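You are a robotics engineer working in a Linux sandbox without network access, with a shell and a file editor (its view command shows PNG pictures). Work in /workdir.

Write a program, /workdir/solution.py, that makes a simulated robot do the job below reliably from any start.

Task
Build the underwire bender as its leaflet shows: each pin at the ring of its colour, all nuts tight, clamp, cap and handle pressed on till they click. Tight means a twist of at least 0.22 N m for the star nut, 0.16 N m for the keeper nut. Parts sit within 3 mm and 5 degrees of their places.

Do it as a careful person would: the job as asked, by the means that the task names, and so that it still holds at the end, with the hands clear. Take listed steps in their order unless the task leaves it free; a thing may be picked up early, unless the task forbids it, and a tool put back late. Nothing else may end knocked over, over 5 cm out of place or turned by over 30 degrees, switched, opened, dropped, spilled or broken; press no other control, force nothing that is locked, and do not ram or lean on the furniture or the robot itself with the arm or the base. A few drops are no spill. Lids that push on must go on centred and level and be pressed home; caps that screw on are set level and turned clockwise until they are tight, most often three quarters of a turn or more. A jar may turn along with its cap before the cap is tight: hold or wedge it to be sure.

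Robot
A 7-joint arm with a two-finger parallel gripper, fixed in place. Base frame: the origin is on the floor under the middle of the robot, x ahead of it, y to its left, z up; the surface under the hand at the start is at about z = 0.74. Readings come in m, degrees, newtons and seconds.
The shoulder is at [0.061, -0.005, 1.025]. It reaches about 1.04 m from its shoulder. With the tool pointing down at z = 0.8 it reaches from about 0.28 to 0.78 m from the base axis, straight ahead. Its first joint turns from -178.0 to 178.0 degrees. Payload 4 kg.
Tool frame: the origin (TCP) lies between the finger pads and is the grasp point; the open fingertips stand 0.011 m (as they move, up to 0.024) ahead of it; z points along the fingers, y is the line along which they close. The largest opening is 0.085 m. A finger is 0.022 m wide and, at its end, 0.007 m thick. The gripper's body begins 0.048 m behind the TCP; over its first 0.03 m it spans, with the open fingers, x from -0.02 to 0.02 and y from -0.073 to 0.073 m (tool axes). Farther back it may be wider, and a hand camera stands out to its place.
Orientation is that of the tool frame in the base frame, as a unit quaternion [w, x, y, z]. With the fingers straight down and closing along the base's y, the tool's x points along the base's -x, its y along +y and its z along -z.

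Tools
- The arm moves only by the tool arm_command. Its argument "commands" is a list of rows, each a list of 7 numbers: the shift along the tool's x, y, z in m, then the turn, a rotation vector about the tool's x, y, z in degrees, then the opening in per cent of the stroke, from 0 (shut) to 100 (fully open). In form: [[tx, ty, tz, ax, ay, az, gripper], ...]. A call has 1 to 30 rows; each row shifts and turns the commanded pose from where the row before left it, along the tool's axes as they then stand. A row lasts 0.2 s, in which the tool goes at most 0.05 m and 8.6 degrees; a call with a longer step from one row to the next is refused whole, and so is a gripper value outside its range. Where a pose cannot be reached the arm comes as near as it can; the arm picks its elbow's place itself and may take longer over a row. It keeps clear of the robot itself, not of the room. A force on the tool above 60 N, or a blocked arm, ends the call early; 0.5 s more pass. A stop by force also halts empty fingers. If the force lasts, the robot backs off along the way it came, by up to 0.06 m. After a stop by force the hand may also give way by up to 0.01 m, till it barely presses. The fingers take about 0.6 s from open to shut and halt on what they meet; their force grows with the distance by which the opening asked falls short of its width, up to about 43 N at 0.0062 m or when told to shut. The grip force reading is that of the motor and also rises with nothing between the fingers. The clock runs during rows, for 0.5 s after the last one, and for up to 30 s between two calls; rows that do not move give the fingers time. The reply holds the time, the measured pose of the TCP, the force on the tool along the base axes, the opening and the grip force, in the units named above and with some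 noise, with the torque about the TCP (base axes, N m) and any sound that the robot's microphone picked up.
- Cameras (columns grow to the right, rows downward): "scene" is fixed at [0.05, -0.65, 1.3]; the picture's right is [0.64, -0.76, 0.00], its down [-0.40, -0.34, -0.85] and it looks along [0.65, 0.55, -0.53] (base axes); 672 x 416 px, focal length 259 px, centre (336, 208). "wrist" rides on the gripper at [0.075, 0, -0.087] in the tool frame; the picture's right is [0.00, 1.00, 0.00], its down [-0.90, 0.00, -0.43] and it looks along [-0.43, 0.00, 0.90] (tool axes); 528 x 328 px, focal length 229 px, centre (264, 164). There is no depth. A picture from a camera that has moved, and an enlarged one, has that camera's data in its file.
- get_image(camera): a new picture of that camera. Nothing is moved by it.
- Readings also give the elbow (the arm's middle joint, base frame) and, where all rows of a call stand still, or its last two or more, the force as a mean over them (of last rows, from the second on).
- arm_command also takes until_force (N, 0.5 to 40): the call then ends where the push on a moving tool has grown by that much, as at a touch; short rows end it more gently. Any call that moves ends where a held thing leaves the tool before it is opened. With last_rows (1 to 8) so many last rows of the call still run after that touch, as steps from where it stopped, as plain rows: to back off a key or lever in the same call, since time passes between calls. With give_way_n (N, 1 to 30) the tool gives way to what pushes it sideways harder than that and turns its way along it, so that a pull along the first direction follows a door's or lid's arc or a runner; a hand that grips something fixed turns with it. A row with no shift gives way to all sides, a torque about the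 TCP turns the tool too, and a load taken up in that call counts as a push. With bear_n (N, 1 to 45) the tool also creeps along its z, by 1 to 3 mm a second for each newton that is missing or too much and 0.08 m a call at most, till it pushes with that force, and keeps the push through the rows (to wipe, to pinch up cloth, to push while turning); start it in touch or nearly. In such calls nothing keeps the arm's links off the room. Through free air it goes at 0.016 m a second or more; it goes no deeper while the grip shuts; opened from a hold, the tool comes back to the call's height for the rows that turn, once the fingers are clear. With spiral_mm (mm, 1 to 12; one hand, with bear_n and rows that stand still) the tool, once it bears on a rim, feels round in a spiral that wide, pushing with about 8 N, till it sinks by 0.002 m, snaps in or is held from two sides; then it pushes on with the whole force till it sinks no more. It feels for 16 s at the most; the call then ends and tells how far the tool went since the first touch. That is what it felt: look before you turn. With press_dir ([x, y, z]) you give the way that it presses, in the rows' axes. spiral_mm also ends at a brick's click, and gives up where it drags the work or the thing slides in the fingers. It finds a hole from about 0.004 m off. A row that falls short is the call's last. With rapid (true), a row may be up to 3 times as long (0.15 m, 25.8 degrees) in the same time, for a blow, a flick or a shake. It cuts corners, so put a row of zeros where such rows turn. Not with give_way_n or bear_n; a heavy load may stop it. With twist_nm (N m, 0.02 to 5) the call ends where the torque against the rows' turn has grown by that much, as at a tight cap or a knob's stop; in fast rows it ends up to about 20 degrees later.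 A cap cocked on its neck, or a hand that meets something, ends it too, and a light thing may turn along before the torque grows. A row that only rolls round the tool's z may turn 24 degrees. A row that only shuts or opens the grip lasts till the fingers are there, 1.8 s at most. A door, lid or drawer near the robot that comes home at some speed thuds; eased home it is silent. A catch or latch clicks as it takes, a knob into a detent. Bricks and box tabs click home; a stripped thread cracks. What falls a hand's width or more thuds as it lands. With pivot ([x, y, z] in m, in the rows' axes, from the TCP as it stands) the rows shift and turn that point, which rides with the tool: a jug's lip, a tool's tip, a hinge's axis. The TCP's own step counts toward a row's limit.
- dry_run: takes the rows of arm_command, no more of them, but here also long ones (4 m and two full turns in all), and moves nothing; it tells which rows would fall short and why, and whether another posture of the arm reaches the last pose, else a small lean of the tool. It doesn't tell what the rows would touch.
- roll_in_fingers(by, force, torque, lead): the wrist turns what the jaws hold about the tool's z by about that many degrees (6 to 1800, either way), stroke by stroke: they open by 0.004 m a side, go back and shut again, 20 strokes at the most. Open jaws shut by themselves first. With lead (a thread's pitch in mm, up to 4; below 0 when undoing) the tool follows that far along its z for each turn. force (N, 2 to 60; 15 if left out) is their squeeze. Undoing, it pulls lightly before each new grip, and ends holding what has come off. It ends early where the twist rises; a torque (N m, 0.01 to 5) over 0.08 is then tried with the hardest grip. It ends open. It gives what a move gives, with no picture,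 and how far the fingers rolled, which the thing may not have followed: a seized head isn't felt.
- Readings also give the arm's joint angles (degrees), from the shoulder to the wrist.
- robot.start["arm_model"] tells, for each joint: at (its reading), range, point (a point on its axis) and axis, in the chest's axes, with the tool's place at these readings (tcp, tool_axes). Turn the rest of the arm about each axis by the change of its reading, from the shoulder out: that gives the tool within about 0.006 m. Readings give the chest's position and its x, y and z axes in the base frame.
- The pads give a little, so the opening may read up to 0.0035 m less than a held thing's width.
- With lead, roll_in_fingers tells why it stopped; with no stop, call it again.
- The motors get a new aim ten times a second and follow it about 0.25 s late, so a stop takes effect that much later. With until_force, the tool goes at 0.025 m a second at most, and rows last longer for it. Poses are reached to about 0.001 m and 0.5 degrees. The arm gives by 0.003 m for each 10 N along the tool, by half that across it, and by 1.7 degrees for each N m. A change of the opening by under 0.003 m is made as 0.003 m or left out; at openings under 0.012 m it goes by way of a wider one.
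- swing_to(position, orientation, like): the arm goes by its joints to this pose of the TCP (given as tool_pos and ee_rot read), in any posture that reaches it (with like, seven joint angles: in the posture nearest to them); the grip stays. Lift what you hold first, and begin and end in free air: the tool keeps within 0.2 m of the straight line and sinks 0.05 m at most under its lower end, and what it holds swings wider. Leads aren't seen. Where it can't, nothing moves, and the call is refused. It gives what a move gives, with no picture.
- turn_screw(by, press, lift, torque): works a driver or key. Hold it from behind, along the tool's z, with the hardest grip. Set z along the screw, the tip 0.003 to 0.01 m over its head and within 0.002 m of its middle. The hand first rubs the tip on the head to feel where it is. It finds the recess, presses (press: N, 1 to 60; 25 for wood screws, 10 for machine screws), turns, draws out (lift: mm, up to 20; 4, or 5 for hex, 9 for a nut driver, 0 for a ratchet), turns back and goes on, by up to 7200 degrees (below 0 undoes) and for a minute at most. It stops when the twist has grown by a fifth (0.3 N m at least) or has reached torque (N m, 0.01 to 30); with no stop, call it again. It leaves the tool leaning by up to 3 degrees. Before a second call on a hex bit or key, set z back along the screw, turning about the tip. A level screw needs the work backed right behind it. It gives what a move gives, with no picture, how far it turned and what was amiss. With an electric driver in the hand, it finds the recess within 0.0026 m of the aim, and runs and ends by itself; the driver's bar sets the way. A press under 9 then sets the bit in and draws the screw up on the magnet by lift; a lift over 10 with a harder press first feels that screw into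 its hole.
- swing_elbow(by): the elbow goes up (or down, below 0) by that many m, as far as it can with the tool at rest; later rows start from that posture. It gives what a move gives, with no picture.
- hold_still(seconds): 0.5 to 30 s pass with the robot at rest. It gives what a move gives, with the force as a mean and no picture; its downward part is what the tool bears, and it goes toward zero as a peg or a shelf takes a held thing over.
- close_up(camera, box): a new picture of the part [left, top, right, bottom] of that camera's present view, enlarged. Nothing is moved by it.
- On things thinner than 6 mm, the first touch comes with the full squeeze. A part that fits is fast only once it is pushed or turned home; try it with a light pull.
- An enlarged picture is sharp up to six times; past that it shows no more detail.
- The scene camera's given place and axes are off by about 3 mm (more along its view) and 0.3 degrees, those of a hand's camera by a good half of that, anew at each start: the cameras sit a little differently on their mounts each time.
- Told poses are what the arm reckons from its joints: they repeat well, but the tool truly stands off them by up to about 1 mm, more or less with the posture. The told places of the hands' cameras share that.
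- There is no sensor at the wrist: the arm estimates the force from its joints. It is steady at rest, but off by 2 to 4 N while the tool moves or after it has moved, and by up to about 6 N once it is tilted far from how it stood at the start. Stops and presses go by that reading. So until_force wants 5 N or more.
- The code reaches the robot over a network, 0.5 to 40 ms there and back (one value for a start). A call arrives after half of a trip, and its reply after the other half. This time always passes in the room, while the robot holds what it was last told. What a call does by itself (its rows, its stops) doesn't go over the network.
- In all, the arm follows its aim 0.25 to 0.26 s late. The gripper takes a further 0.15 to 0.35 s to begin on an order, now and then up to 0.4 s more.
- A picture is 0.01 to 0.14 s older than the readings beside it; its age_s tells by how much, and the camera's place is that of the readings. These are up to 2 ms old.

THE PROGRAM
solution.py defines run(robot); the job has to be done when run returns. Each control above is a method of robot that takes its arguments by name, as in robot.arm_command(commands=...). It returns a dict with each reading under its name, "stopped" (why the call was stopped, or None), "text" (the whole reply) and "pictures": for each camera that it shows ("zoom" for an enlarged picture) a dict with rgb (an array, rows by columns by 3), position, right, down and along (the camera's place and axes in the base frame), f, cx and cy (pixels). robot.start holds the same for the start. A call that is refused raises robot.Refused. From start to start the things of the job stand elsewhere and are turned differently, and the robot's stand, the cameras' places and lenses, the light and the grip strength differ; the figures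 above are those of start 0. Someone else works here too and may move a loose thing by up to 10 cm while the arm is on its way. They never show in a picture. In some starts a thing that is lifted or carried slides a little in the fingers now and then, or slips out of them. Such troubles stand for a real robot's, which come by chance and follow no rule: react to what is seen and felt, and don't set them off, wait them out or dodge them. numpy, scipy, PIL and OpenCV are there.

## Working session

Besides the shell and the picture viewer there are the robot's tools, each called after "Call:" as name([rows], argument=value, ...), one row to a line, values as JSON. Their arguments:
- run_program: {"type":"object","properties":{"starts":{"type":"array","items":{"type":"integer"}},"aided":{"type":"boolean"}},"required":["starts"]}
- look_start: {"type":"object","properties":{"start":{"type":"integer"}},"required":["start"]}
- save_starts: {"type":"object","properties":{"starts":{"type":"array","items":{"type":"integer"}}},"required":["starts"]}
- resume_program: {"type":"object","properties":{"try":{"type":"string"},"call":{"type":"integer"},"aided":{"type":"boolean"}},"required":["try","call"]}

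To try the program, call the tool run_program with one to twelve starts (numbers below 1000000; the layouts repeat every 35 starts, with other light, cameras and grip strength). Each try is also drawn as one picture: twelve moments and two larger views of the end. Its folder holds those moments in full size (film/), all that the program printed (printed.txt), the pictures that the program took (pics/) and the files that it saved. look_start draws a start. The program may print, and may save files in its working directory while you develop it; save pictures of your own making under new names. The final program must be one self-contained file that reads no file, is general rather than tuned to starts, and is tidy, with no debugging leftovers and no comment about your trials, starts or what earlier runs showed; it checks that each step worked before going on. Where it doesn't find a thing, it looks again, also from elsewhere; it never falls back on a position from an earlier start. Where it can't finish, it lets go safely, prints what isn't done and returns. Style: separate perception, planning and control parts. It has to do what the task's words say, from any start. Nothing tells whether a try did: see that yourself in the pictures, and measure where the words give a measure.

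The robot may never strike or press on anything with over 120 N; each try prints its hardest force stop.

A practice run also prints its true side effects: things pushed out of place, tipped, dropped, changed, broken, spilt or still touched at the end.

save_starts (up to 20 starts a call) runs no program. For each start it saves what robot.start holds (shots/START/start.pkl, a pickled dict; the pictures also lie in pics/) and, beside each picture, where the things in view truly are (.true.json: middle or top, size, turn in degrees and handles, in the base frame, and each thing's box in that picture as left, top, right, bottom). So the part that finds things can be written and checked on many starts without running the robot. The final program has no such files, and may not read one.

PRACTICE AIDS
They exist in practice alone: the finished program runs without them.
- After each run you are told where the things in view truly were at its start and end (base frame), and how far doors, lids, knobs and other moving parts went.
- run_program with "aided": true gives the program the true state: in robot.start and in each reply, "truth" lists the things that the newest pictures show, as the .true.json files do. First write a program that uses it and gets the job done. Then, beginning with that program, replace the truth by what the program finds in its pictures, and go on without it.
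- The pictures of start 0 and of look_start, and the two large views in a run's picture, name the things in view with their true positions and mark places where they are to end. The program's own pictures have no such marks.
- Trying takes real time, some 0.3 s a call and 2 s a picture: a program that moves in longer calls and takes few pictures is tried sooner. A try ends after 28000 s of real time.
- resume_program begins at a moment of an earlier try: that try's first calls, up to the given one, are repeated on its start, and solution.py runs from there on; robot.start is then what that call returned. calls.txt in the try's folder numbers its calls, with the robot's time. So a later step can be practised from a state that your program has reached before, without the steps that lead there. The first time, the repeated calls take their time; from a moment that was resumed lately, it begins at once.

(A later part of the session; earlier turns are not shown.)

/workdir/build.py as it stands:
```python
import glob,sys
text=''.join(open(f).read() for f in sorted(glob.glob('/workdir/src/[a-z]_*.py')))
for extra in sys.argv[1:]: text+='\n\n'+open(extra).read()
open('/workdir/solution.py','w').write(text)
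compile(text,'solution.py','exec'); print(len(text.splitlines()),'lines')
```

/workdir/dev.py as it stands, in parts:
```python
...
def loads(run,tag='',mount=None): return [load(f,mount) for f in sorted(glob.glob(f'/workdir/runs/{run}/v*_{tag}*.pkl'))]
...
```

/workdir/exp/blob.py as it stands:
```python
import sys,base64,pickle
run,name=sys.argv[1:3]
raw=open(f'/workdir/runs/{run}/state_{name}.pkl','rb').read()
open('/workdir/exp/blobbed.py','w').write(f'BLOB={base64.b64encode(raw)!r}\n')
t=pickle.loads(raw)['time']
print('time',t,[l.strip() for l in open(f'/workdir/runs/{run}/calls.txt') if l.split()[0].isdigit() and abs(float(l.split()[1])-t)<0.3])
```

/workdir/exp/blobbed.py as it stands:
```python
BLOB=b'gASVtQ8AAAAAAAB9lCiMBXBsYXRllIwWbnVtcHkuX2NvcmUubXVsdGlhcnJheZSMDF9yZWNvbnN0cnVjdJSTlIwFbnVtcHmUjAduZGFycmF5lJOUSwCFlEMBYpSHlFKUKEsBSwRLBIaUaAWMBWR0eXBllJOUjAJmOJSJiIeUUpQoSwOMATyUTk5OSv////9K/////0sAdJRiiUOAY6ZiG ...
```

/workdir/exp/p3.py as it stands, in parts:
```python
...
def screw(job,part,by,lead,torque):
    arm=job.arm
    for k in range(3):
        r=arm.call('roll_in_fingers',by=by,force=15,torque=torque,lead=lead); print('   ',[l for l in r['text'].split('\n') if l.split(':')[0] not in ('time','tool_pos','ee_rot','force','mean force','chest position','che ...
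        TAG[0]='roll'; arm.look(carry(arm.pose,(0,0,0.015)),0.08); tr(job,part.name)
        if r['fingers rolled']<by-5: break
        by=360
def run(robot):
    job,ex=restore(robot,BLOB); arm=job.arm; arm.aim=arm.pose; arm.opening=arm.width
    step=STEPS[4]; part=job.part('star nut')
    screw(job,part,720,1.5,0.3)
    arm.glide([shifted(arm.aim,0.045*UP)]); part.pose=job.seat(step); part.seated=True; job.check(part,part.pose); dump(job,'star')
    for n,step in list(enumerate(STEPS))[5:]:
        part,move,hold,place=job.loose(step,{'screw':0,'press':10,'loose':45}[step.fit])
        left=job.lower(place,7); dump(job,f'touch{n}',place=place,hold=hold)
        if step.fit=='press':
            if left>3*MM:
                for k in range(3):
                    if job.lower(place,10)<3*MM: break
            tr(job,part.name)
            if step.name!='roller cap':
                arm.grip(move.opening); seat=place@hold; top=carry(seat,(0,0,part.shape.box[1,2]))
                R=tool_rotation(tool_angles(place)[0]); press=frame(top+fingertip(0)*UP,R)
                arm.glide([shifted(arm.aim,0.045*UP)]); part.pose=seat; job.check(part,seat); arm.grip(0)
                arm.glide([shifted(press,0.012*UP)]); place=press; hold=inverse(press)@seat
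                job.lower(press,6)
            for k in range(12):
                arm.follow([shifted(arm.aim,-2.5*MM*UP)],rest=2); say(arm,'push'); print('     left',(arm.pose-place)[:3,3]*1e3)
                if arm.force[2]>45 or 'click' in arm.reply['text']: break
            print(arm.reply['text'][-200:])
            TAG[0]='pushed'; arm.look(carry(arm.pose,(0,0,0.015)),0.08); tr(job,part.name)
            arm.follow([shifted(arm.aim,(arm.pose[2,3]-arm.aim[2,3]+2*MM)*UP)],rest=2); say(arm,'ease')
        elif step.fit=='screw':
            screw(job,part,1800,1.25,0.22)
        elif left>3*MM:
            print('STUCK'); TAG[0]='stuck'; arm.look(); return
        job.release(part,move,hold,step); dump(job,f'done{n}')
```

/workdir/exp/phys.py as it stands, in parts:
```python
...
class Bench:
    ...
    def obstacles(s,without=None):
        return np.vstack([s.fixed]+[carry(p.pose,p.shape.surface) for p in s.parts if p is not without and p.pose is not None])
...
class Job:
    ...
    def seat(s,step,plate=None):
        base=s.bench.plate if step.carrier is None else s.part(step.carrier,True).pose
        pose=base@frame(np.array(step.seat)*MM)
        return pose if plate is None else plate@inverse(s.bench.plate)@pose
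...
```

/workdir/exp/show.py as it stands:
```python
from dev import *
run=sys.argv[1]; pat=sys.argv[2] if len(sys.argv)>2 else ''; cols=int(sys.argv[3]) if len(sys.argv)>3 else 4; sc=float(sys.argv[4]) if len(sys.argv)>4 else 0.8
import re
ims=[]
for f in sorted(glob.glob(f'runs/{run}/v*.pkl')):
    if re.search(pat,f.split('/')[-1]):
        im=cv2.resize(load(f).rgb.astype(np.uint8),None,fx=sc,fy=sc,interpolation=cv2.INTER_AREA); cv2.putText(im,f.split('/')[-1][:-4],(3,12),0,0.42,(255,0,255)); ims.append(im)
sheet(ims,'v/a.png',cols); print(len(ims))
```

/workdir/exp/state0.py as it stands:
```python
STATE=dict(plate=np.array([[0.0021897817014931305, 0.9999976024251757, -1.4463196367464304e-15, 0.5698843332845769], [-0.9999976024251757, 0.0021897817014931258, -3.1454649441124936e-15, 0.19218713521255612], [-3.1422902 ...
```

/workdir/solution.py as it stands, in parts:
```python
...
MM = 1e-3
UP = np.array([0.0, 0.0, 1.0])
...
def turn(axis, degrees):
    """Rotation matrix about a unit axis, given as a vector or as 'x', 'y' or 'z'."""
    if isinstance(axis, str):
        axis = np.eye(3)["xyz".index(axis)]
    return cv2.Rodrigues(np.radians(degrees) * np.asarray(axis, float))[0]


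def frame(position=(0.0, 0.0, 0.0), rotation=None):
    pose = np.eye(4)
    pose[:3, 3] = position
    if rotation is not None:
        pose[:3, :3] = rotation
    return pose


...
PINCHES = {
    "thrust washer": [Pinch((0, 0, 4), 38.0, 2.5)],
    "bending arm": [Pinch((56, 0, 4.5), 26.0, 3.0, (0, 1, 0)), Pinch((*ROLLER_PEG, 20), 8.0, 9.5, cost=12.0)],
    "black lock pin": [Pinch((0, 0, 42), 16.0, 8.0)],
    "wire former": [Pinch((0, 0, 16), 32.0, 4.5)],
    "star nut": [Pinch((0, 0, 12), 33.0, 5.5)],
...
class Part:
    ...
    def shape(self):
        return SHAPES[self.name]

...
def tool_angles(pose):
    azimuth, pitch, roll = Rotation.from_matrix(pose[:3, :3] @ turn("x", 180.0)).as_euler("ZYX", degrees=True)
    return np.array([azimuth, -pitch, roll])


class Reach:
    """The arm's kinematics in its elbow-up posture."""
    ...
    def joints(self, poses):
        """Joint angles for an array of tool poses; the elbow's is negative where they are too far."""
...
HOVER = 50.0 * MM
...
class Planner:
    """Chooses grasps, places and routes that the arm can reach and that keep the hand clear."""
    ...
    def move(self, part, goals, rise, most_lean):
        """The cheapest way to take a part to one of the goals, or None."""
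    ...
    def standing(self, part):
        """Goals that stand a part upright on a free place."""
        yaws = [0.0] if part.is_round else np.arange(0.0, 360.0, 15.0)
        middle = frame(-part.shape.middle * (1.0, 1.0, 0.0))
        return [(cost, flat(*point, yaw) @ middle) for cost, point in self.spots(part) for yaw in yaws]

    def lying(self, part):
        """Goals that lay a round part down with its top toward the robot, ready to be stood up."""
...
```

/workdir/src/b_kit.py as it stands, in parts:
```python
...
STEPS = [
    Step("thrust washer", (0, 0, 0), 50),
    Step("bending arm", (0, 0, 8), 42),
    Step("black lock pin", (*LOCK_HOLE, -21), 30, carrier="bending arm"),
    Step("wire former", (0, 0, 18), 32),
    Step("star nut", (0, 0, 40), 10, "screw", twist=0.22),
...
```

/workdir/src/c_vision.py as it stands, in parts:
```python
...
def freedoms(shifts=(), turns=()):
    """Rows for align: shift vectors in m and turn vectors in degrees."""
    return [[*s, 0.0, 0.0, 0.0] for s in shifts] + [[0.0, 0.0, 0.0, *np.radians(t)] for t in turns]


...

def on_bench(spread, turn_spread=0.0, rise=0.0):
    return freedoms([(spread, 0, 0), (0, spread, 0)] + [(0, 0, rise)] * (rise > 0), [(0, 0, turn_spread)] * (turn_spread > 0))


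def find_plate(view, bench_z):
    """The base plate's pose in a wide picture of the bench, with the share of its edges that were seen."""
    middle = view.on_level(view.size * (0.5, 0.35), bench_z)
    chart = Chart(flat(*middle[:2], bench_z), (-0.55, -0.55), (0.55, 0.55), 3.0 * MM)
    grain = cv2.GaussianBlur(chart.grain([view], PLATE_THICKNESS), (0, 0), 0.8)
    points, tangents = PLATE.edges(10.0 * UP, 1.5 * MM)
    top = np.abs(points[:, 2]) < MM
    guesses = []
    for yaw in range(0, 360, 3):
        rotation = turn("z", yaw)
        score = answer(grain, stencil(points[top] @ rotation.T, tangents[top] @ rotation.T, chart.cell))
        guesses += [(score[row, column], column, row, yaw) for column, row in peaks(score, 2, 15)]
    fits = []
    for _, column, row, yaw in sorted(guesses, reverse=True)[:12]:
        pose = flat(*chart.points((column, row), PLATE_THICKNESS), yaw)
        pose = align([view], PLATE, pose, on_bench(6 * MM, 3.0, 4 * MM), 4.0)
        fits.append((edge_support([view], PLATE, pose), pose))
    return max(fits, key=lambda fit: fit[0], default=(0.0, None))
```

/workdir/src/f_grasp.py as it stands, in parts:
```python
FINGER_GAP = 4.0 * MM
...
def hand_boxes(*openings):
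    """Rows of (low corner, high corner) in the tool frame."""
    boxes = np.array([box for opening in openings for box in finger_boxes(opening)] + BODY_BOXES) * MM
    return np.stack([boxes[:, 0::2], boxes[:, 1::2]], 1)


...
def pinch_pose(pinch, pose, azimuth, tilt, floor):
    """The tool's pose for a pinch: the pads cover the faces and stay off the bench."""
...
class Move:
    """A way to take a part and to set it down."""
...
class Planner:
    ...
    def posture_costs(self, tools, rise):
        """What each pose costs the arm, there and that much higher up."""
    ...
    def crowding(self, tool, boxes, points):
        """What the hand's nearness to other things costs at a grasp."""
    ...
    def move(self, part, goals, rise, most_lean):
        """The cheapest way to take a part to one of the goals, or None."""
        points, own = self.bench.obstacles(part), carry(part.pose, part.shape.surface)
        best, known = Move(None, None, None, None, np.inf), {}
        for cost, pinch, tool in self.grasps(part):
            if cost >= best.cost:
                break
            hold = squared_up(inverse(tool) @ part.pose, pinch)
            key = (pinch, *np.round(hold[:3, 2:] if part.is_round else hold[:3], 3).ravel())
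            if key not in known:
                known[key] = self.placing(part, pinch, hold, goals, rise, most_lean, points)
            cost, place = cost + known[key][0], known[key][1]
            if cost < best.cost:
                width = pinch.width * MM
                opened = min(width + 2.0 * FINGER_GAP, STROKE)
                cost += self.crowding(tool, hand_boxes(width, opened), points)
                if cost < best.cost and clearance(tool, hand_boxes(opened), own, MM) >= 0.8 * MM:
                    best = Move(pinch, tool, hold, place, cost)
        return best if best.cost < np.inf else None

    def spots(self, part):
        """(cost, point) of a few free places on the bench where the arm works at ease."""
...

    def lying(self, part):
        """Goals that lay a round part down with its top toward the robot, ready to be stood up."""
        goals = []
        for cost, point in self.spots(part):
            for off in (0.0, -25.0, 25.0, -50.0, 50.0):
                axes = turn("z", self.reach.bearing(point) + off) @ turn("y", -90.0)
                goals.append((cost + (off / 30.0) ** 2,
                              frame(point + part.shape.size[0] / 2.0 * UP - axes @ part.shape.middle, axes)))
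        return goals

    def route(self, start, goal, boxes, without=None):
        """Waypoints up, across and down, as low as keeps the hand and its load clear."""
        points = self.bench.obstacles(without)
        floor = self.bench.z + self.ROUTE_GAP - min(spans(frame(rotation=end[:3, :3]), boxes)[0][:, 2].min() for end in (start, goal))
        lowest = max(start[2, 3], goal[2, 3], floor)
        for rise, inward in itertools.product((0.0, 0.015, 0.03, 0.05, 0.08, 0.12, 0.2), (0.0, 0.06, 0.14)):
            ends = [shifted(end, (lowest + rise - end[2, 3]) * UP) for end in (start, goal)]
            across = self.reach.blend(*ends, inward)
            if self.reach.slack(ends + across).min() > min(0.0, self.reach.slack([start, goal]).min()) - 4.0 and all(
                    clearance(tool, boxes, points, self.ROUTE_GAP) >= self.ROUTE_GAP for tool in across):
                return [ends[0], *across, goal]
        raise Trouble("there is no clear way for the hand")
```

```bash
cd /workdir; sed -n '5,70p' runs/016_start0/printed.txt | cut -c1-230 | sed "s/{'mean force[^}]*}//" | grep -v "^ *\(down\|lift\|grip\|open\)"; python3 exp/show.py 016_start0 'clamp|pushed'
```

```text
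bending roller cost 13.1 [120. -10.  -0.] [ 94.02 -10.    -0.  ] plan 0.7 s
  seen [ 0.69  0.77 -0.52] 0.0 support 0.76
  in hand [-0.39  0.08  0.12] [ 0.08 -0.51 -0.  ] support 0.74 w 0.0235
  plate [ 0.21 -0.2   0.32] support 0.88
  carrier [-0.05  0.16 -0.03] -0.07 support 0.91
   trim 2 [ 0.21 -0.43 -0.14] 0.16
  lower: t=354.5 err [-0.06  0.21  0.88] z 801.3 F [1.  1.5 3.2] M [-0.27  0.33 -0.13] w 23.5 gf 42.8 None 
   left [ 0.29  0.23 -0.26]
  post [-0.19  0.34  0.32] 0.0 support 0.85 [([64.2, -0.0, 25.5], 0, -40.0)]
wire clamp cost 3.5 [50. -0. -0.] [-23.04  -0.     0.  ] plan 0.1 s
  seen [-0.31  1.31 -0.13] 0.0 support 0.81
  in hand [-0.45  0.39  0.07] [-0.99 -1.08  0.01] support 0.66 w 0.0175
  plate [ 0.16 -0.34  0.3 ] support 0.84
  carrier [-0.09  0.09 -0.08] 0.15 support 0.90
   trim 1 [-0.16  0.28 -0.14] 0.31
  lower: t=373.6 err [-0.58  0.75  1.79] z 812.8 F [-0.9 -1.4  4.4] M [ 0.11  0.25 -0.08] w 17.5 gf 42.5 None 
   left [-0.14  0.12  0.64]
   truth [([-5.9, -36.9, 70.5], 1, -60.0)]
  post [-0.53 -0.11  0.28] 0.0 support 0.76 [([-4.9, -35.9, 38.5], 0, -60.0)]
  lower: t=380.0 err [0. 0. 0.] z 825.7 F [-0.4  0.3  4. ] M [-0.12  0.17  0.07] w 0.0 gf 34.3 stopped in row 1: the force on the tool changed by as much as was asked; the commanded pose now lies on the row's line, as far along as
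   left [-0.7   0.76  0.84]
  push: t=381.1 err [0.1 0.1 2.4] z 825.6 F [-1.5 -0.3  8.7] M [-0.14  0.24  0.07] w 0.0 gf 33.1 None 
     left [-0.6   0.86  0.74]
  push: t=382.2 err [0.1 0.2 4.8] z 825.5 F [-2.6 -0.8 12.2] M [-0.14  0.27  0.07] w 0.0 gf 32.9 None 
     left [-0.6   0.96  0.64]
  push: t=383.4 err [0.1 0.2 7.2] z 825.4 F [-3.8 -1.3 15.7] M [-0.17  0.29  0.07] w 0.0 gf 32.8 None 
     left [-0.6   0.96  0.54]
  push: t=384.5 err [0.1 0.2 9.7] z 825.4 F [-5.3 -2.1 21.1] M [-0.17  0.34  0.07] w 0.0 gf 33.3 None 
     left [-0.6   0.96  0.54]
  push: t=385.6 err [ 0.1  0.3 12.1] z 825.3 F [-6.3 -2.3 24.5] M [-0.21  0.38  0.06] w 0.0 gf 33.0 None 
     left [-0.6   1.06  0.44]
  push: t=386.7 err [ 0.1  0.2 13.7] z 824.4 F [-7.7 -3.3 28.4] M [-0.05  0.48  0.05] w 0.0 gf 33.2 None 
     left [-0.6   0.96 -0.46]
  push: t=387.8 err [ 0.   0.2 16.2] z 824.4 F [-8.8 -3.7 32.2] M [-0.07  0.5   0.04] w 0.0 gf 32.6 None 
     left [-0.7   0.96 -0.46]
  push: t=388.9 err [ 0.   0.2 18.7] z 824.4 F [-10.3  -4.4  37.6] M [-0.09  0.56  0.03] w 0.0 gf 33.1 None 
     left [-0.7   0.96 -0.46]
  push: t=390.0 err [ 0.   0.2 21.2] z 824.4 F [-11.5  -4.9  41. ] M [-0.1   0.57  0.03] w 0.0 gf 33.1 None 
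     left [-0.7   0.96 -0.46]
  push: t=391.2 err [ 0.   0.2 23.7] z 824.4 F [-13.1  -5.6  46.4] M [-0.1   0.62  0.02] w 0.0 gf 33.3 None 
     left [-0.7   0.96 -0.46]
3072, 0.131, 1.3399]
joints allow a turn about the tool's z of: [180.0, -270.0]
chest position: [-0.0011, -0.0004, 1.0246]
chest axes: [[1.0, 0.0, 0.0011], [0.0, 1.0, 0.0004], [-0.0011, -0.0004, 1.0]]
   truth [([-5.9, -36.9, 37.5], 1, -60.0)]
  ease: t=392.3 err [ 0.4 -0.7  0.1] z 826.5 F [ 0.5 -0.3  2.5] M [-0.02  0.2   0.02] w 0.0 gf 34.8 None 
  post [-0.21 -0.   -0.31] 0.0 support 0.82 [([-4.9, -36.9, 37.5], 0, -60.0)]
arm handle stage cost 21.8 [-67.  -0.  -0.] [80.95 -0.   -0.  ] [ 0.59 -0.08  0.76] plan 0.4 s
Traceback (most recent call last):
  File "solution.py", line 1172, in run
    part,move,hold,place=job.loose(step,{'screw':0,'press':10,'loose':45}[step.fit])
                         ~~~~~~~~~^^^^^^^^^^^^^^^^^^^^^^^^^^^^^^^^^^^^^^^^^^^^^^^^^^
  File "solution.py", line 1129, in loose
6
```

View /workdir/v/a.png

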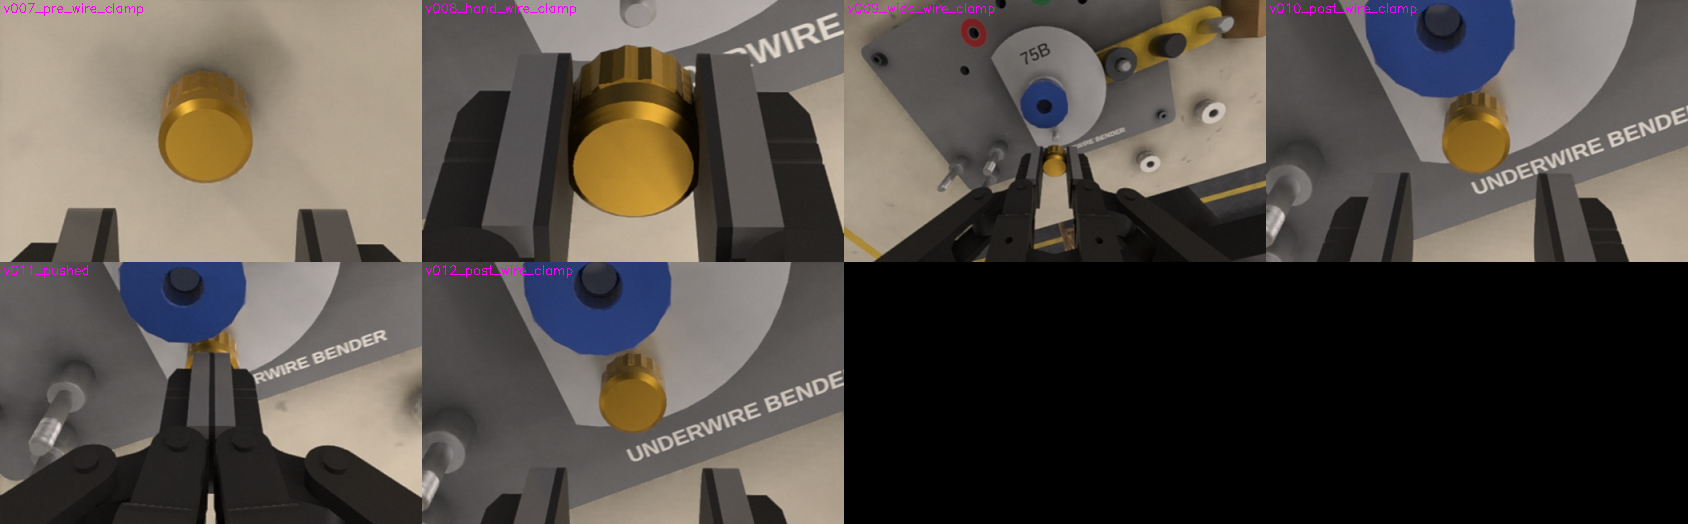

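```bash
cd /workdir && grep -n "t=386.7\|t=385.6" runs/016_start0/printed.txt; grep -i -c "sound\|click\|heard" runs/016_start0/printed.txt; tail -22 runs/016_start0/calls.txt | tr '\n' ';'; python3 exp/blob.py 016_start0 done6
python3 - <<'E'
s=open('/workdir/src/c_vision.py').read()
a=s.index('def on_bench'); b=s.index('def find_plate')
s=s[:a]+'''def on_bench(spread, turn_spread=0.0, rise=0.0):
    """Freedoms of a thing that stays level."""
    return freedoms([(spread, 0, 0), (0, spread, 0), (0, 0, rise)], [(0, 0, turn_spread)])


'''+s[b:]
open('/workdir/src/c_vision.py','w').write(s)
s=open('/workdir/exp/p3.py').read()
a=s.index("    step=STEPS[4]; part"); b=s.index("    for n,step in")
s=s[:a]+s[b:].replace("[5:]","[7:]")
s=s.replace("arm.aim=arm.pose; arm.opening=arm.width\n    for n","\n    for n")
open('/workdir/exp/p4.py','w').write(s)
E
python3 build.py exp/log.py exp/phys.py exp/state0.py exp/blobbed.py exp/p4.py
```

```text
41:  push: t=385.6 err [ 0.1  0.3 12.1] z 825.3 F [-6.3 -2.3 24.5] M [-0.21  0.38  0.06] w 0.0 gf 33.0 None {'mean force': [-6.34, -2.36, 24.5]}
43:  push: t=386.7 err [ 0.1  0.2 13.7] z 824.4 F [-7.7 -3.3 28.4] M [-0.05  0.48  0.05] w 0.0 gf 33.2 None {'mean force': [-7.44, -3.53, 28.57], 'heard': 'snap'}
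1
137 376.2 s arm_command;138 376.2 s close_up;139 377.4 s arm_command;140 378.7 s arm_command;141 380.0 s arm_command;142 381.1 s arm_command;143 382.2 s arm_command;144 383.4 s arm_command;145 384.5 s arm_command;146 385.6 s arm_command;147 386.7 s arm_command;148 387.8 s arm_command;149 388.9 s arm_command;150 390.0 s arm_command;151 391.2 s arm_command;152 391.2 s close_up;153 392.3 s arm_command;154 393.6 s arm_command;155 395.1 s arm_command;156 395.2 s close_up;157 398.6 s arm_command;158 398.6 s close_up;time 395.1 ['155 395.1 s arm_command', '156 395.2 s close_up']
1193 lines
```

```bash
cd /workdir && python3 exp/blob.py 014_start0 nut; sed -i "s/'click' in arm.reply\['text'\]/'heard' in arm.reply/; /print(arm.reply\['text'\]\[-200:\])/d" exp/p3.py; python3 build.py exp/log.py exp/phys.py exp/state0.py exp/blobbed.py exp/p3.py; python3 - <<'E'
# dry check of the planning chain for the remaining steps
import numpy as np
g={}; exec(open('/workdir/solution.py').read(),g); globals().update(g)
import base64,pickle
d=pickle.loads(base64.b64decode(BLOB)); parts=[Part(*p) for p in d['parts']]
bench=Bench(d['plate'],parts); plan=Planner(Reach(STATE['start']),bench)
job=Job.__new__(Job); job.bench=bench
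for step in STEPS[4:]:
    part=job.part(step.name); lean={'screw':0,'press':10,'loose':45}[step.fit]
    for rep in range(4):
        m=plan.move(part,[(0,job.seat(step))],(step.entry+22)*MM,lean)
        if m: print(step.name,round(m.cost,1),tool_angles(m.pick),tool_angles(m.place)); break
        m=plan.move(part,plan.standing(part),HOVER,55) or plan.move(part,plan.lying(part),HOVER,55)
        print('  stage',step.name,round(m.cost,1),m.pinch.width,tool_angles(m.pick),tool_angles(m.place)); part.pose=m.place@m.hold
    part.pose=job.seat(step); part.seated=True
E
```

```text
time 123.2 ['90 123.2 s hold_still', '91 123.2 s close_up']
1195 lines
star nut 0.0 [40. -0. -0.] [20.13  0.    0.  ]
bending roller 13.1 [120. -10.  -0.] [ 94.02 -10.    -0.  ]
wire clamp 3.5 [50. -0. -0.] [-23.04  -0.     0.  ]
  stage arm handle 21.8 62.0 [-67.  -0.  -0.] [80.95 -0.   -0.  ]
  stage arm handle 1.0 25.5 [-9.05 -0.   -0.  ] [-9.05 -0.   -0.  ]
  stage arm handle 1.0 25.5 [-9.05 -0.   -0.  ] [-9.05 -0.   -0.  ]
  stage arm handle 1.0 25.5 [-9.05 -0.   -0.  ] [-9.05 -0.   -0.  ]
  stage roller cap 7.1 16.0 [50. 20. -0.] [ 8. 20. -0.]
roller cap 8.4 [50. -0. -0.] [90.02  0.   -0.  ]
guide roller 0.3 [-10.  -0.  -0.] [30.13  0.    0.  ]
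guide roller 0.3 [-20.  -0.  -0.] [3.13 0.   0.  ]
guide roller 19.2 [20. -0. -0.] [93.13  0.   -0.  ]
keeper plate 3.8 [-58.  -0.  -0.] [-89.87  -0.     0.  ]
keeper nut 0.0 [-20.  -0.  -0.] [22.13  0.    0.  ]
keeper nut 0.0 [-10.  -0.  -0.] [43.13  0.    0.  ]
red stop pin 0.0 [ 0. -0. -0.] [20.13  0.    0.  ]
green stop pin 0.0 [ 0. -0. -0.] [10.13  0.    0.  ]
```

```bash
cd /workdir && python3 - <<'E'
s=open('src/f_grasp.py').read()
a=s.index('    def lying('); b=s.index('    def route(')
s=s[:a]+'''    def lying(self, part):
        """Goals that lay a round part down so that it can next be taken from its top end and stood up."""
        pinch, points, goals = PINCHES[part.name][0], self.bench.obstacles(part), []
        boxes = hand_boxes(pinch.width * MM + 2.0 * FINGER_GAP)
        for (cost, point), azimuth in itertools.product(self.spots(part), range(0, 360, 20)):
            axes = turn("z", azimuth) @ turn("y", -90.0)
            goal = frame(point + part.shape.size[0] / 2.0 * UP - axes @ part.shape.middle, axes)
            tool = pinch_pose(pinch, goal, azimuth, 45.0, self.bench.z)
            cost += self.posture_costs([tool], HOVER)[0]
            if cost < np.inf:
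                goals.append((cost + self.crowding(tool, boxes, points), goal))
        return [goal for goal in goals if goal[0] < np.inf]

'''+s[b:]
s=s.replace('''        best, known = Move(None''','''        if not goals:
            return None
        best, known = Move(None''')
open('src/f_grasp.py','w').write(s)
E
python3 build.py exp/log.py exp/phys.py exp/state0.py exp/blobbed.py exp/p3.py; python3 - <<'E'
import numpy as np
g={}; exec(open('/workdir/solution.py').read(),g); globals().update(g)
import base64,pickle
d=pickle.loads(base64.b64decode(BLOB)); parts=[Part(*p) for p in d['parts']]
bench=Bench(d['plate'],parts); plan=Planner(Reach(STATE['start']),bench)
job=Job.__new__(Job); job.bench=bench
for step in STEPS[4:8]:
    part=job.part(step.name); lean={'screw':0,'press':10,'loose':45}[step.fit]
    for rep in range(4):
        m=plan.move(part,[(0,job.seat(step))],(step.entry+22)*MM,lean)
        if m: print(step.name,round(m.cost,1),tool_angles(m.pick),tool_angles(m.place)); break
        m=plan.move(part,plan.standing(part),HOVER,55) or plan.move(part,plan.lying(part),HOVER,55)
        print('  stage',step.name,round(m.cost,1),m.pinch.width,tool_angles(m.pick),tool_angles(m.place),m.place[:3,3],plan.reach.joints([m.pick,m.place])); part.pose=m.place@m.hold
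    part.pose=job.seat(step); part.seated=True
E
```

```text
1200 lines
star nut 0.0 [40. -0. -0.] [20.13  0.    0.  ]
bending roller 13.1 [120. -10.  -0.] [ 94.02 -10.    -0.  ]
wire clamp 3.5 [50. -0. -0.] [-23.04  -0.     0.  ]
  stage arm handle 38.0 62.0 [113.  -0.  -0.] [-10.  -0.   0.] [ 0.59 -0.08  0.76] [[ -5.07  52.58  -0.    79.62  -0.    47.79 118.07]
 [ -9.05  49.23  -0.    87.79  -0.    42.98  -0.95]]
  stage arm handle 31.1 25.5 [80. 45. -0.] [-150.  -45.   -0.] [ 0.57 -0.09  0.79] [[ -33.17   62.2    -0.     76.51  -43.9    69.65  139.68]
 [ -31.6    46.81   -0.    119.39 -104.25   39.92  -19.09]]
arm handle 0.0 [-10.  -0.  -0.] [10.02  0.    0.  ]
```

```bash
cd /workdir && ls && wc -l src/*.py exp/*.py && cat src/a_head.py src/b_kit.py
```

```text
build.py
dev.py
exp
lay.py
mont.py
pics
runs
shots
solution.py
src
start0
v
  222 src/a_head.py
  167 src/b_kit.py
  255 src/c_vision.py
   60 src/e_plan.py
  206 src/f_grasp.py
  102 src/g_control.py
   47 exp/base0.py
    6 exp/blob.py
    1 exp/blobbed.py
   22 exp/edge.py
   29 exp/he.py
   13 exp/layouts.py
   18 exp/log.py
   23 exp/m1.py
   19 exp/m2.py
   42 exp/m3.py
   48 exp/m4.py
   20 exp/m5.py
   15 exp/m6.py
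    8 exp/m7.py
   20 exp/m8.py
   10 exp/ov.py
   11 exp/p1.py
   13 exp/p2.py
   37 exp/p3.py
   35 exp/p4.py
   32 exp/pad.py
  121 exp/phys.py
    8 exp/show.py
    1 exp/state0.py
   36 exp/survey1.py
   10 exp/t1.py
 1657 total
"""Builds the underwire bender from its kit, in the order of its leaflet.

Sections: geometry, models of the kit, perception, planning, control, the job.
Lengths are in metres (the kit's drawings in millimetres), angles in degrees.
"""
import itertools
from dataclasses import dataclass, field
from functools import cached_property

import cv2
import numpy as np
from scipy import ndimage
from scipy.spatial import cKDTree
from scipy.spatial.transform import Rotation

MM = 1e-3
UP = np.array([0.0, 0.0, 1.0])


class Trouble(Exception):
    """A step did not work; it may be tried again."""


# ======================================================================== geometry

def turn(axis, degrees):
    """Rotation matrix about a unit axis, given as a vector or as 'x', 'y' or 'z'."""
    if isinstance(axis, str):
        axis = np.eye(3)["xyz".index(axis)]
    return cv2.Rodrigues(np.radians(degrees) * np.asarray(axis, float))[0]


def frame(position=(0.0, 0.0, 0.0), rotation=None):
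    pose = np.eye(4)
    pose[:3, 3] = position
    if rotation is not None:
        pose[:3, :3] = rotation
    return pose


def flat(x, y, z, yaw=0.0):
    return frame((x, y, z), turn("z", yaw))


def inverse(pose):
    return frame(-pose[:3, :3].T @ pose[:3, 3], pose[:3, :3].T)


def carry(pose, points):
    return np.asarray(points) @ pose[:3, :3].T + pose[:3, 3]


def shifted(pose, shift):
    return frame(pose[:3, 3] + shift, pose[:3, :3])


def nudged(pose, step, pivot):
    """The pose shifted by step[:3] and turned by the vector step[3:] (radians) about a point."""
    rotation = cv2.Rodrigues(np.asarray(step[3:], float))[0]
    return frame(pivot + rotation @ (pose[:3, 3] - pivot) + step[:3], rotation @ pose[:3, :3])


def yaw_of(pose):
    return np.degrees(np.arctan2(pose[1, 0], pose[0, 0]))


def lean_of(pose):
    return np.degrees(np.arccos(np.clip(pose[2, 2], -1.0, 1.0)))


def wrapped(degrees):
    return (degrees + 180.0) % 360.0 - 180.0


def heading(vector):
    return np.degrees(np.arctan2(vector[1], vector[0]))


def unit(vectors):
    return vectors / (np.linalg.norm(vectors, axis=-1, keepdims=True) + 1e-12)


def gap_between(a, b):
    """Distance and angle between two poses."""
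    angle = Rotation.from_matrix(a[:3, :3].T @ b[:3, :3]).magnitude()
    return np.linalg.norm(a[:3, 3] - b[:3, 3]), np.degrees(angle)


def arc(x, y, radius, start=0.0, end=360.0, count=48):
    angles = np.radians(np.linspace(start, end, count + 1))
    return np.stack([x + radius * np.cos(angles), y + radius * np.sin(angles)], 1)


def rounded_hull(centres, radius):
    points = np.vstack([arc(x, y, radius) for x, y in centres]).astype(np.float32)
    hull = cv2.convexHull(points)[:, 0].astype(float)
    return np.vstack([hull, hull[:1]])


def along(line, z, step):
    """Evenly spaced points and tangents on a level polyline."""
    lengths = np.linalg.norm(np.diff(line, axis=0), axis=1)
    run = np.concatenate([[0.0], np.cumsum(lengths)])
    count = max(int(run[-1] / step), 12)
    at = (np.arange(count) + 0.5) * run[-1] / count
    piece = np.searchsorted(run, at) - 1
    tangents = unit(np.diff(line, axis=0))[piece]
    points = line[piece] + tangents * (at - run[piece])[:, None]
    return np.column_stack([points, np.full(count, z)]), np.column_stack([tangents, np.zeros(count)])


class Turned:
    """A solid of revolution about an upright axis; profiles are (radius, height) in mm, bottom up."""

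    def __init__(self, outer, bore=None, at=(0.0, 0.0), rims=None):
        self.outer = np.array(outer, float) * MM
        self.bore = None if bore is None else np.array(bore, float) * MM
        self.at = np.array(at, float) * MM
        self.rims = np.array(list(outer) + list(bore or []) if rims is None else rims, float) * MM
        reach = self.outer[:, 0].max()
        self.box = np.array([[*(self.at - reach), self.outer[0, 1]], [*(self.at + reach), self.outer[-1, 1]]])

    def contains(self, points, skin):
        radius = np.hypot(points[..., 0] - self.at[0], points[..., 1] - self.at[1])
        z = points[..., 2]
        inside = (z > self.outer[0, 1] + skin) & (z < self.outer[-1, 1] - skin)
        inside &= radius < np.interp(z, self.outer[:, 1], self.outer[:, 0]) - skin
        if self.bore is not None:
            inside &= radius > np.interp(z, self.bore[:, 1], self.bore[:, 0], left=-1.0, right=-1.0) + skin
        return inside

    def edges(self, eye, step):
        found = [along(arc(*self.at, radius), z, step) for radius, z in self.rims]
        toward = eye[:2] - self.at
        bearing = np.arctan2(toward[1], toward[0])
        for (r0, z0), (r1, z1) in zip(self.outer[:-1], self.outer[1:]):
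            if z1 - z0 < 2.0 * MM:
                continue
            slope = (r1 - r0) / (z1 - z0)
            cosine = (r0 + slope * (eye[2] - z0)) / (np.linalg.norm(toward) + 1e-9)
            if abs(cosine) > 0.95:
                continue
            count = max(int((z1 - z0) / step), 1)
            z = z0 + (np.arange(count) + 0.5) / count * (z1 - z0)
            for side in (-1.0, 1.0):
                angle = bearing + side * np.arccos(cosine)
                out = np.array([np.cos(angle), np.sin(angle)])
                points = np.column_stack([self.at + np.outer(r0 + slope * (z - z0), out), z])
                found.append((points, np.tile(unit(np.append(slope * out, 1.0)), (count, 1))))
        return found


class Slab:
    """A flat solid: a closed outline with holes (closed lines) between two heights, in mm."""
    GRAIN = 0.1 * MM

    def __init__(self, outline, low, high, holes=(), marks=()):
        self.lines = [np.array(line, float) * MM for line in (outline, *holes)]
        self.marks = [np.array(line, float) * MM for line in marks]
        self.low, self.high = low * MM, high * MM
        self.box = np.array([[*self.lines[0].min(0), self.low], [*self.lines[0].max(0), self.high]])
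        self.corner = self.box[0, :2] - 2 * self.GRAIN

    @cached_property
    def depth(self):
        size = np.ceil((self.box[1, :2] - self.corner) / self.GRAIN).astype(int) + 3
        mask = np.zeros(size[::-1], np.uint8)
        for index, line in enumerate(self.lines):
            cv2.fillPoly(mask, [np.round((line - self.corner) / self.GRAIN).astype(np.int32)], int(index == 0))
        return (cv2.distanceTransform(mask, cv2.DIST_L2, 3) - 1.0) * self.GRAIN

    def contains(self, points, skin):
        cell = np.round((points[..., :2] - self.corner) / self.GRAIN).astype(int)
        depth = self.depth[np.clip(cell[..., 1], 0, self.depth.shape[0] - 1),
                           np.clip(cell[..., 0], 0, self.depth.shape[1] - 1)]
        return (depth > skin) & (points[..., 2] > self.low + skin) & (points[..., 2] < self.high - skin)

    def edges(self, eye, step):
        found = [along(line, z, step) for line in self.lines for z in (self.low, self.high)]
        return found + [along(line, self.high, step) for line in self.marks]


class Shape:
    """A rigid thing made of solids, in its own frame (z up, origin under its axis)."""

    def __init__(self, *solids):
        self.solids = solids
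        corners = np.vstack([solid.box for solid in solids])
        self.box = np.array([corners.min(0), corners.max(0)])
        self.middle = self.box.mean(0)
        self.size = self.box[1] - self.box[0]

    @cached_property
    def surface(self):
        """Points on the surface, 2 mm apart at most."""
        axes = [np.linspace(low + 0.2 * MM, high - 0.2 * MM, int((high - low) / (2 * MM)) + 2) for low, high in self.box.T]
        grid = np.stack(np.meshgrid(*axes, indexing="ij"), -1)
        inside = np.any([solid.contains(grid, 0.0) for solid in self.solids], axis=0)
        return grid[inside & ~ndimage.binary_erosion(inside)]

    def blocks(self, points, eye, skin=0.12 * MM):
        """Which of the points this shape hides from the eye."""
        hidden = np.zeros(len(points), bool)
        rays = eye - points
        rays = np.where(np.abs(rays) < 1e-9, 1e-9, rays)
        for solid in self.solids:
            ends = (solid.box[:, None] - points) / rays
            near, far = np.maximum(ends.min(0).max(1), 0.0), np.minimum(ends.max(0).min(1), 1.0)
            crossing = np.flatnonzero((near < far) & ~hidden)
            if len(crossing):
                share = near[crossing, None] + np.outer((far - near)[crossing], np.linspace(0.0, 1.0, 40) ** 1.5)
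                probes = points[crossing, None] + share[..., None] * rays[crossing, None]
                hidden[crossing] = solid.contains(probes, skin).any(1)
        return hidden

    def edges(self, eye, step):
        """Points and tangents of the edges and outlines that show from the eye."""
        found = [piece for solid in self.solids for piece in solid.edges(eye, step)]
        points, tangents = np.vstack([p for p, _ in found]), np.vstack([t for _, t in found])
        shown = ~self.blocks(points, eye)
        return points[shown], tangents[shown]


# ======================================================================== the kit and the hand

def closed(*pieces):
    line = np.vstack(pieces)
    return np.vstack([line, line[:1]])


def rectangle(x0, x1, y0, y1):
    return closed([(x1, y1), (x0, y1), (x0, y0), (x1, y0)])


def block(x0, x1, y0, y1, z0, z1):
    return Slab(rectangle(x0, x1, y0, y1), z0, z1)


def peg(radius, low, high, at=(0.0, 0.0)):
    return Turned([(radius, low), (radius, high - 1.5), (radius - 1.0, high)], at=at,
                  rims=[(radius, low), (radius - 1.0, high)])


# The base plate's frame: origin on its top at the centre post, x toward the lock hole, y toward the leaflet.
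PLATE_THICKNESS = 16.0 * MM
STOP_HOLES = [(78.0 * np.cos(a), 78.0 * np.sin(a)) for a in np.radians([45.0, 70.0, 95.0, 120.0, 145.0])]
LOCK_HOLE = (97.0, 0.0)
STUDS = [(-124.0, -39.0), (-74.0, -39.0), (-99.0, -65.0)]
ROLLER_PEG, HANDLE_PEG, CLAMP_PEG = (63.0, 0.0), (131.0, 0.0), (-6.0, -36.0)
RING_RADIUS = 11.0
SQUARE_HOLE = rectangle(-6.8, 6.8, -6.8, 6.8)
KEEPER_HOLES = [(25.0, 0.0), (-25.0, 0.0), (0.0, -26.0)]

PLATE = Shape(
    Slab(rounded_hull([(104, 88), (-134, 88), (-134, -76), (104, -76)], 8.0), -16.0, 0.0,
         marks=[arc(*hole, 3.9) for hole in (*STOP_HOLES, LOCK_HOLE)] + [arc(*LOCK_HOLE, RING_RADIUS)]),
    Turned([(7.7, 0.0), (7.7, 8.0)], at=(72.3, 0.0)),
    Turned([(9.7, 0.0), (9.7, 18.0)]), block(-6.5, 6.5, -6.5, 6.5, 18.0, 36.6), peg(5.0, 36.6, 50.0),
    *[Turned([(8.0, 0.0), (8.0, 17.0)], at=stud) for stud in STUDS],
    *[peg(4.0, 17.0, top, stud) for stud, top in zip(STUDS, (47.0, 47.0, 41.0))])

ROLLER = Shape(Turned([(12.0, 0.0), (12.0, 13.4), (11.4, 14.0)], [(4.3, 0.0), (4.3, 13.2), (5.1, 14.0)]))
STOP_PIN = Shape(Turned([(3.5, 0.0), (3.5, 7.0)]), Turned([(8.0, 7.0), (8.0, 33.5), (6.8, 35.0)]))
SHAPES = {
    "thrust washer": Shape(Turned([(19.0, 0.0), (19.0, 7.4), (18.4, 8.0)], [(10.3, 0.0), (10.3, 7.2), (11.1, 8.0)])),
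    "bending arm": Shape(
        Slab(closed(arc(0.0, 0.0, 19.0, 43.2, 316.8), arc(131.5, 0.0, 13.0, -90.0, 90.0, 12)), 0.0, 9.0,
             [arc(0.0, 0.0, 10.3), arc(*LOCK_HOLE, 4.2)]),
        peg(4.0, 9.0, 33.5, ROLLER_PEG), peg(5.0, 9.0, 31.0, HANDLE_PEG)),
    "black lock pin": Shape(Turned([(4.0, 0.0), (4.0, 30.0)]), Turned([(8.0, 30.0), (8.0, 51.8), (6.8, 53.0)])),
    "wire former": Shape(
        Slab(closed(arc(0.0, 0.0, 50.0, -122.0, 122.0, 64)), 0.0, 10.0, [SQUARE_HOLE]),
        Slab(arc(0.0, 0.0, 16.0), 10.0, 22.0, [SQUARE_HOLE]), peg(3.0, 10.0, 21.0, CLAMP_PEG)),
    "star nut": Shape(Turned([(11.0, 0.0), (11.0, 7.0)], [(5.3, 0.0), (5.3, 7.0)]),
                      Turned([(16.3, 7.0), (16.3, 18.0)], [(5.3, 7.0), (5.3, 18.0)])),
    "bending roller": ROLLER,
    "wire clamp": Shape(Turned([(9.0, 0.0), (9.0, 14.4), (7.5, 16.0)])),
    "arm handle": Shape(Turned([(11.0, 0.0), (11.0, 21.0), (12.6, 35.0), (12.8, 48.0), (10.8, 57.7), (4.8, 62.0)],
                               rims=[(11.0, 0.0), (11.0, 21.0), (4.8, 62.0)])),
    "roller cap": Shape(Turned([(8.0, 0.0), (8.0, 11.5), (6.5, 13.0)])),
    "guide roller": ROLLER,
    "keeper plate": Shape(Slab(rounded_hull(KEEPER_HOLES, 10.0), 0.0, 8.0, [arc(*hole, 4.3) for hole in KEEPER_HOLES])),
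    "keeper nut": Shape(Turned([(7.7, 0.0), (7.7, 6.0)], [(4.3, 0.0), (4.3, 6.0)]),
                        Turned([(11.5, 6.0), (11.5, 18.0)], [(4.3, 6.0), (4.3, 18.0)])),
    "red stop pin": STOP_PIN,
    "green stop pin": STOP_PIN,
}



@dataclass(frozen=True)
class Pinch:
    """Two opposite faces of a part; lengths in mm."""
    point: tuple            # midway between them
    width: float
    depth: float            # how far the fingertips pass that point while the part stands upright
    across: tuple = None    # the line of closing; None on a round body
    cost: float = 0.0


PINCHES = {
    "thrust washer": [Pinch((0, 0, 4), 38.0, 2.5)],
    "bending arm": [Pinch((56, 0, 4.5), 26.0, 3.0, (0, 1, 0)), Pinch((*ROLLER_PEG, 20), 8.0, 9.5, cost=12.0)],
    "black lock pin": [Pinch((0, 0, 42), 16.0, 8.0)],
    "wire former": [Pinch((0, 0, 16), 32.0, 4.5)],
    "star nut": [Pinch((0, 0, 12), 33.0, 5.5)],
    "bending roller": [Pinch((0, 0, 7), 24.0, 5.0)],
    "wire clamp": [Pinch((0, 0, 8), 18.0, 4.5)],
    "arm handle": [Pinch((0, 0, 39), 25.5, 13.0), Pinch((0, 0, 31), 62.0, 0.0, (0, 0, 1), cost=15.0)],
    "roller cap": [Pinch((0, 0, 6.5), 16.0, 3.5)],
    "guide roller": [Pinch((0, 0, 7), 24.0, 5.0)],
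    "keeper plate": [Pinch((0, -13, 4), 46.0, 2.5, (0, 1, 0)),
                     *[Pinch((side * 12.0, -12.5, 4), 56.0, 2.5, (side * 0.721, 0.693, 0), cost=6.0) for side in (-1, 1)]],
    "keeper nut": [Pinch((0, 0, 12), 23.5, 6.0)],
    "red stop pin": [Pinch((0, 0, 25), 16.0, 9.0)],
    "green stop pin": [Pinch((0, 0, 25), 16.0, 9.0)],
}


@dataclass(frozen=True)
class Step:
    """One part put in its place; lengths in mm."""
    name: str
    seat: tuple             # where the part's origin goes, in the frame of its carrier
    entry: float            # how far above the seat it first meets its peg or hole
    fit: str = "loose"      # or "press" or "screw"
    carrier: str = None     # the part that bears the seat; None for the base plate
    twist: float = 0.0      # N m


STEPS = [
    Step("thrust washer", (0, 0, 0), 50),
    Step("bending arm", (0, 0, 8), 42),
    Step("black lock pin", (*LOCK_HOLE, -21), 30, carrier="bending arm"),
    Step("wire former", (0, 0, 18), 32),
    Step("star nut", (0, 0, 40), 10, "screw", twist=0.22),
    Step("bending roller", (*ROLLER_PEG, 9), 24.5, carrier="bending arm"),
    Step("wire clamp", (*CLAMP_PEG, 10), 11, "press", "wire former"),
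    Step("arm handle", (*HANDLE_PEG, 9), 22, "press", "bending arm"),
    Step("roller cap", (*ROLLER_PEG, 23), 10.5, "press", "bending arm"),
    *[Step("guide roller", (*stud, 17), entry) for stud, entry in zip(STUDS, (30, 30, 24))],
    Step("keeper plate", (-99, -39, 31), 16),
    *[Step("keeper nut", (*stud, 39), 8, "screw", twist=0.16) for stud in STUDS[:2]],
    Step("red stop pin", (*STOP_HOLES[3], -7), 7),
    Step("green stop pin", (*STOP_HOLES[1], -7), 7),
]


@dataclass(eq=False)
class Part:
    name: str
    pose: np.ndarray = None
    seated: bool = False

    @property
    def shape(self):
        return SHAPES[self.name]

    @property
    def is_round(self):
        return all(isinstance(solid, Turned) for solid in self.shape.solids)

    @property
    def middle(self):
        return carry(self.pose, self.shape.middle)


STROKE = 0.085
PAD_HALF_WIDTH = 0.011
MOUNT = frame((0.075, 0.0, -0.087), turn("z", 90.0) @ turn("x", -25.48))


def fingertip(opening):
    """How far the fingertips stand ahead of the TCP; their linkage swings on an arc."""
    return np.sqrt(0.0575 ** 2 - (opening / 2.0 - 0.0057) ** 2) - 0.033


def finger_boxes(opening):
    """Pads, their carriers and their links as (x0, x1, y0, y1, z0, z1) in mm, in the tool frame."""
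    half, tip = opening / 2.0 / MM, fingertip(opening) / MM
    one = [(-11.0, 11.0, half, half + 7.0, tip - 38.0, tip), (-8.0, 8.0, half + 6.0, half + 13.5, tip - 45.0, tip - 5.0),
           (-20.0, 20.0, half, half + 17.0, tip - 50.0, tip - 37.0), (-20.0, 20.0, half, half + 33.0, -48.0, tip - 43.0)]
    return one + [(x0, x1, -y1, -y0, z0, z1) for x0, x1, y0, y1, z0, z1 in one]


BODY_BOXES = [(-20.0, 20.0, -73.0, 73.0, -80.0, -48.0), (-42.0, 42.0, -42.0, 42.0, -320.0, -72.0),
              (42.0, 100.0, -26.0, 26.0, -122.0, -72.0), (42.0, 92.0, -50.0, 50.0, -168.0, -122.0),
              (-62.0, -42.0, -22.0, 22.0, -118.0, -70.0)]
```

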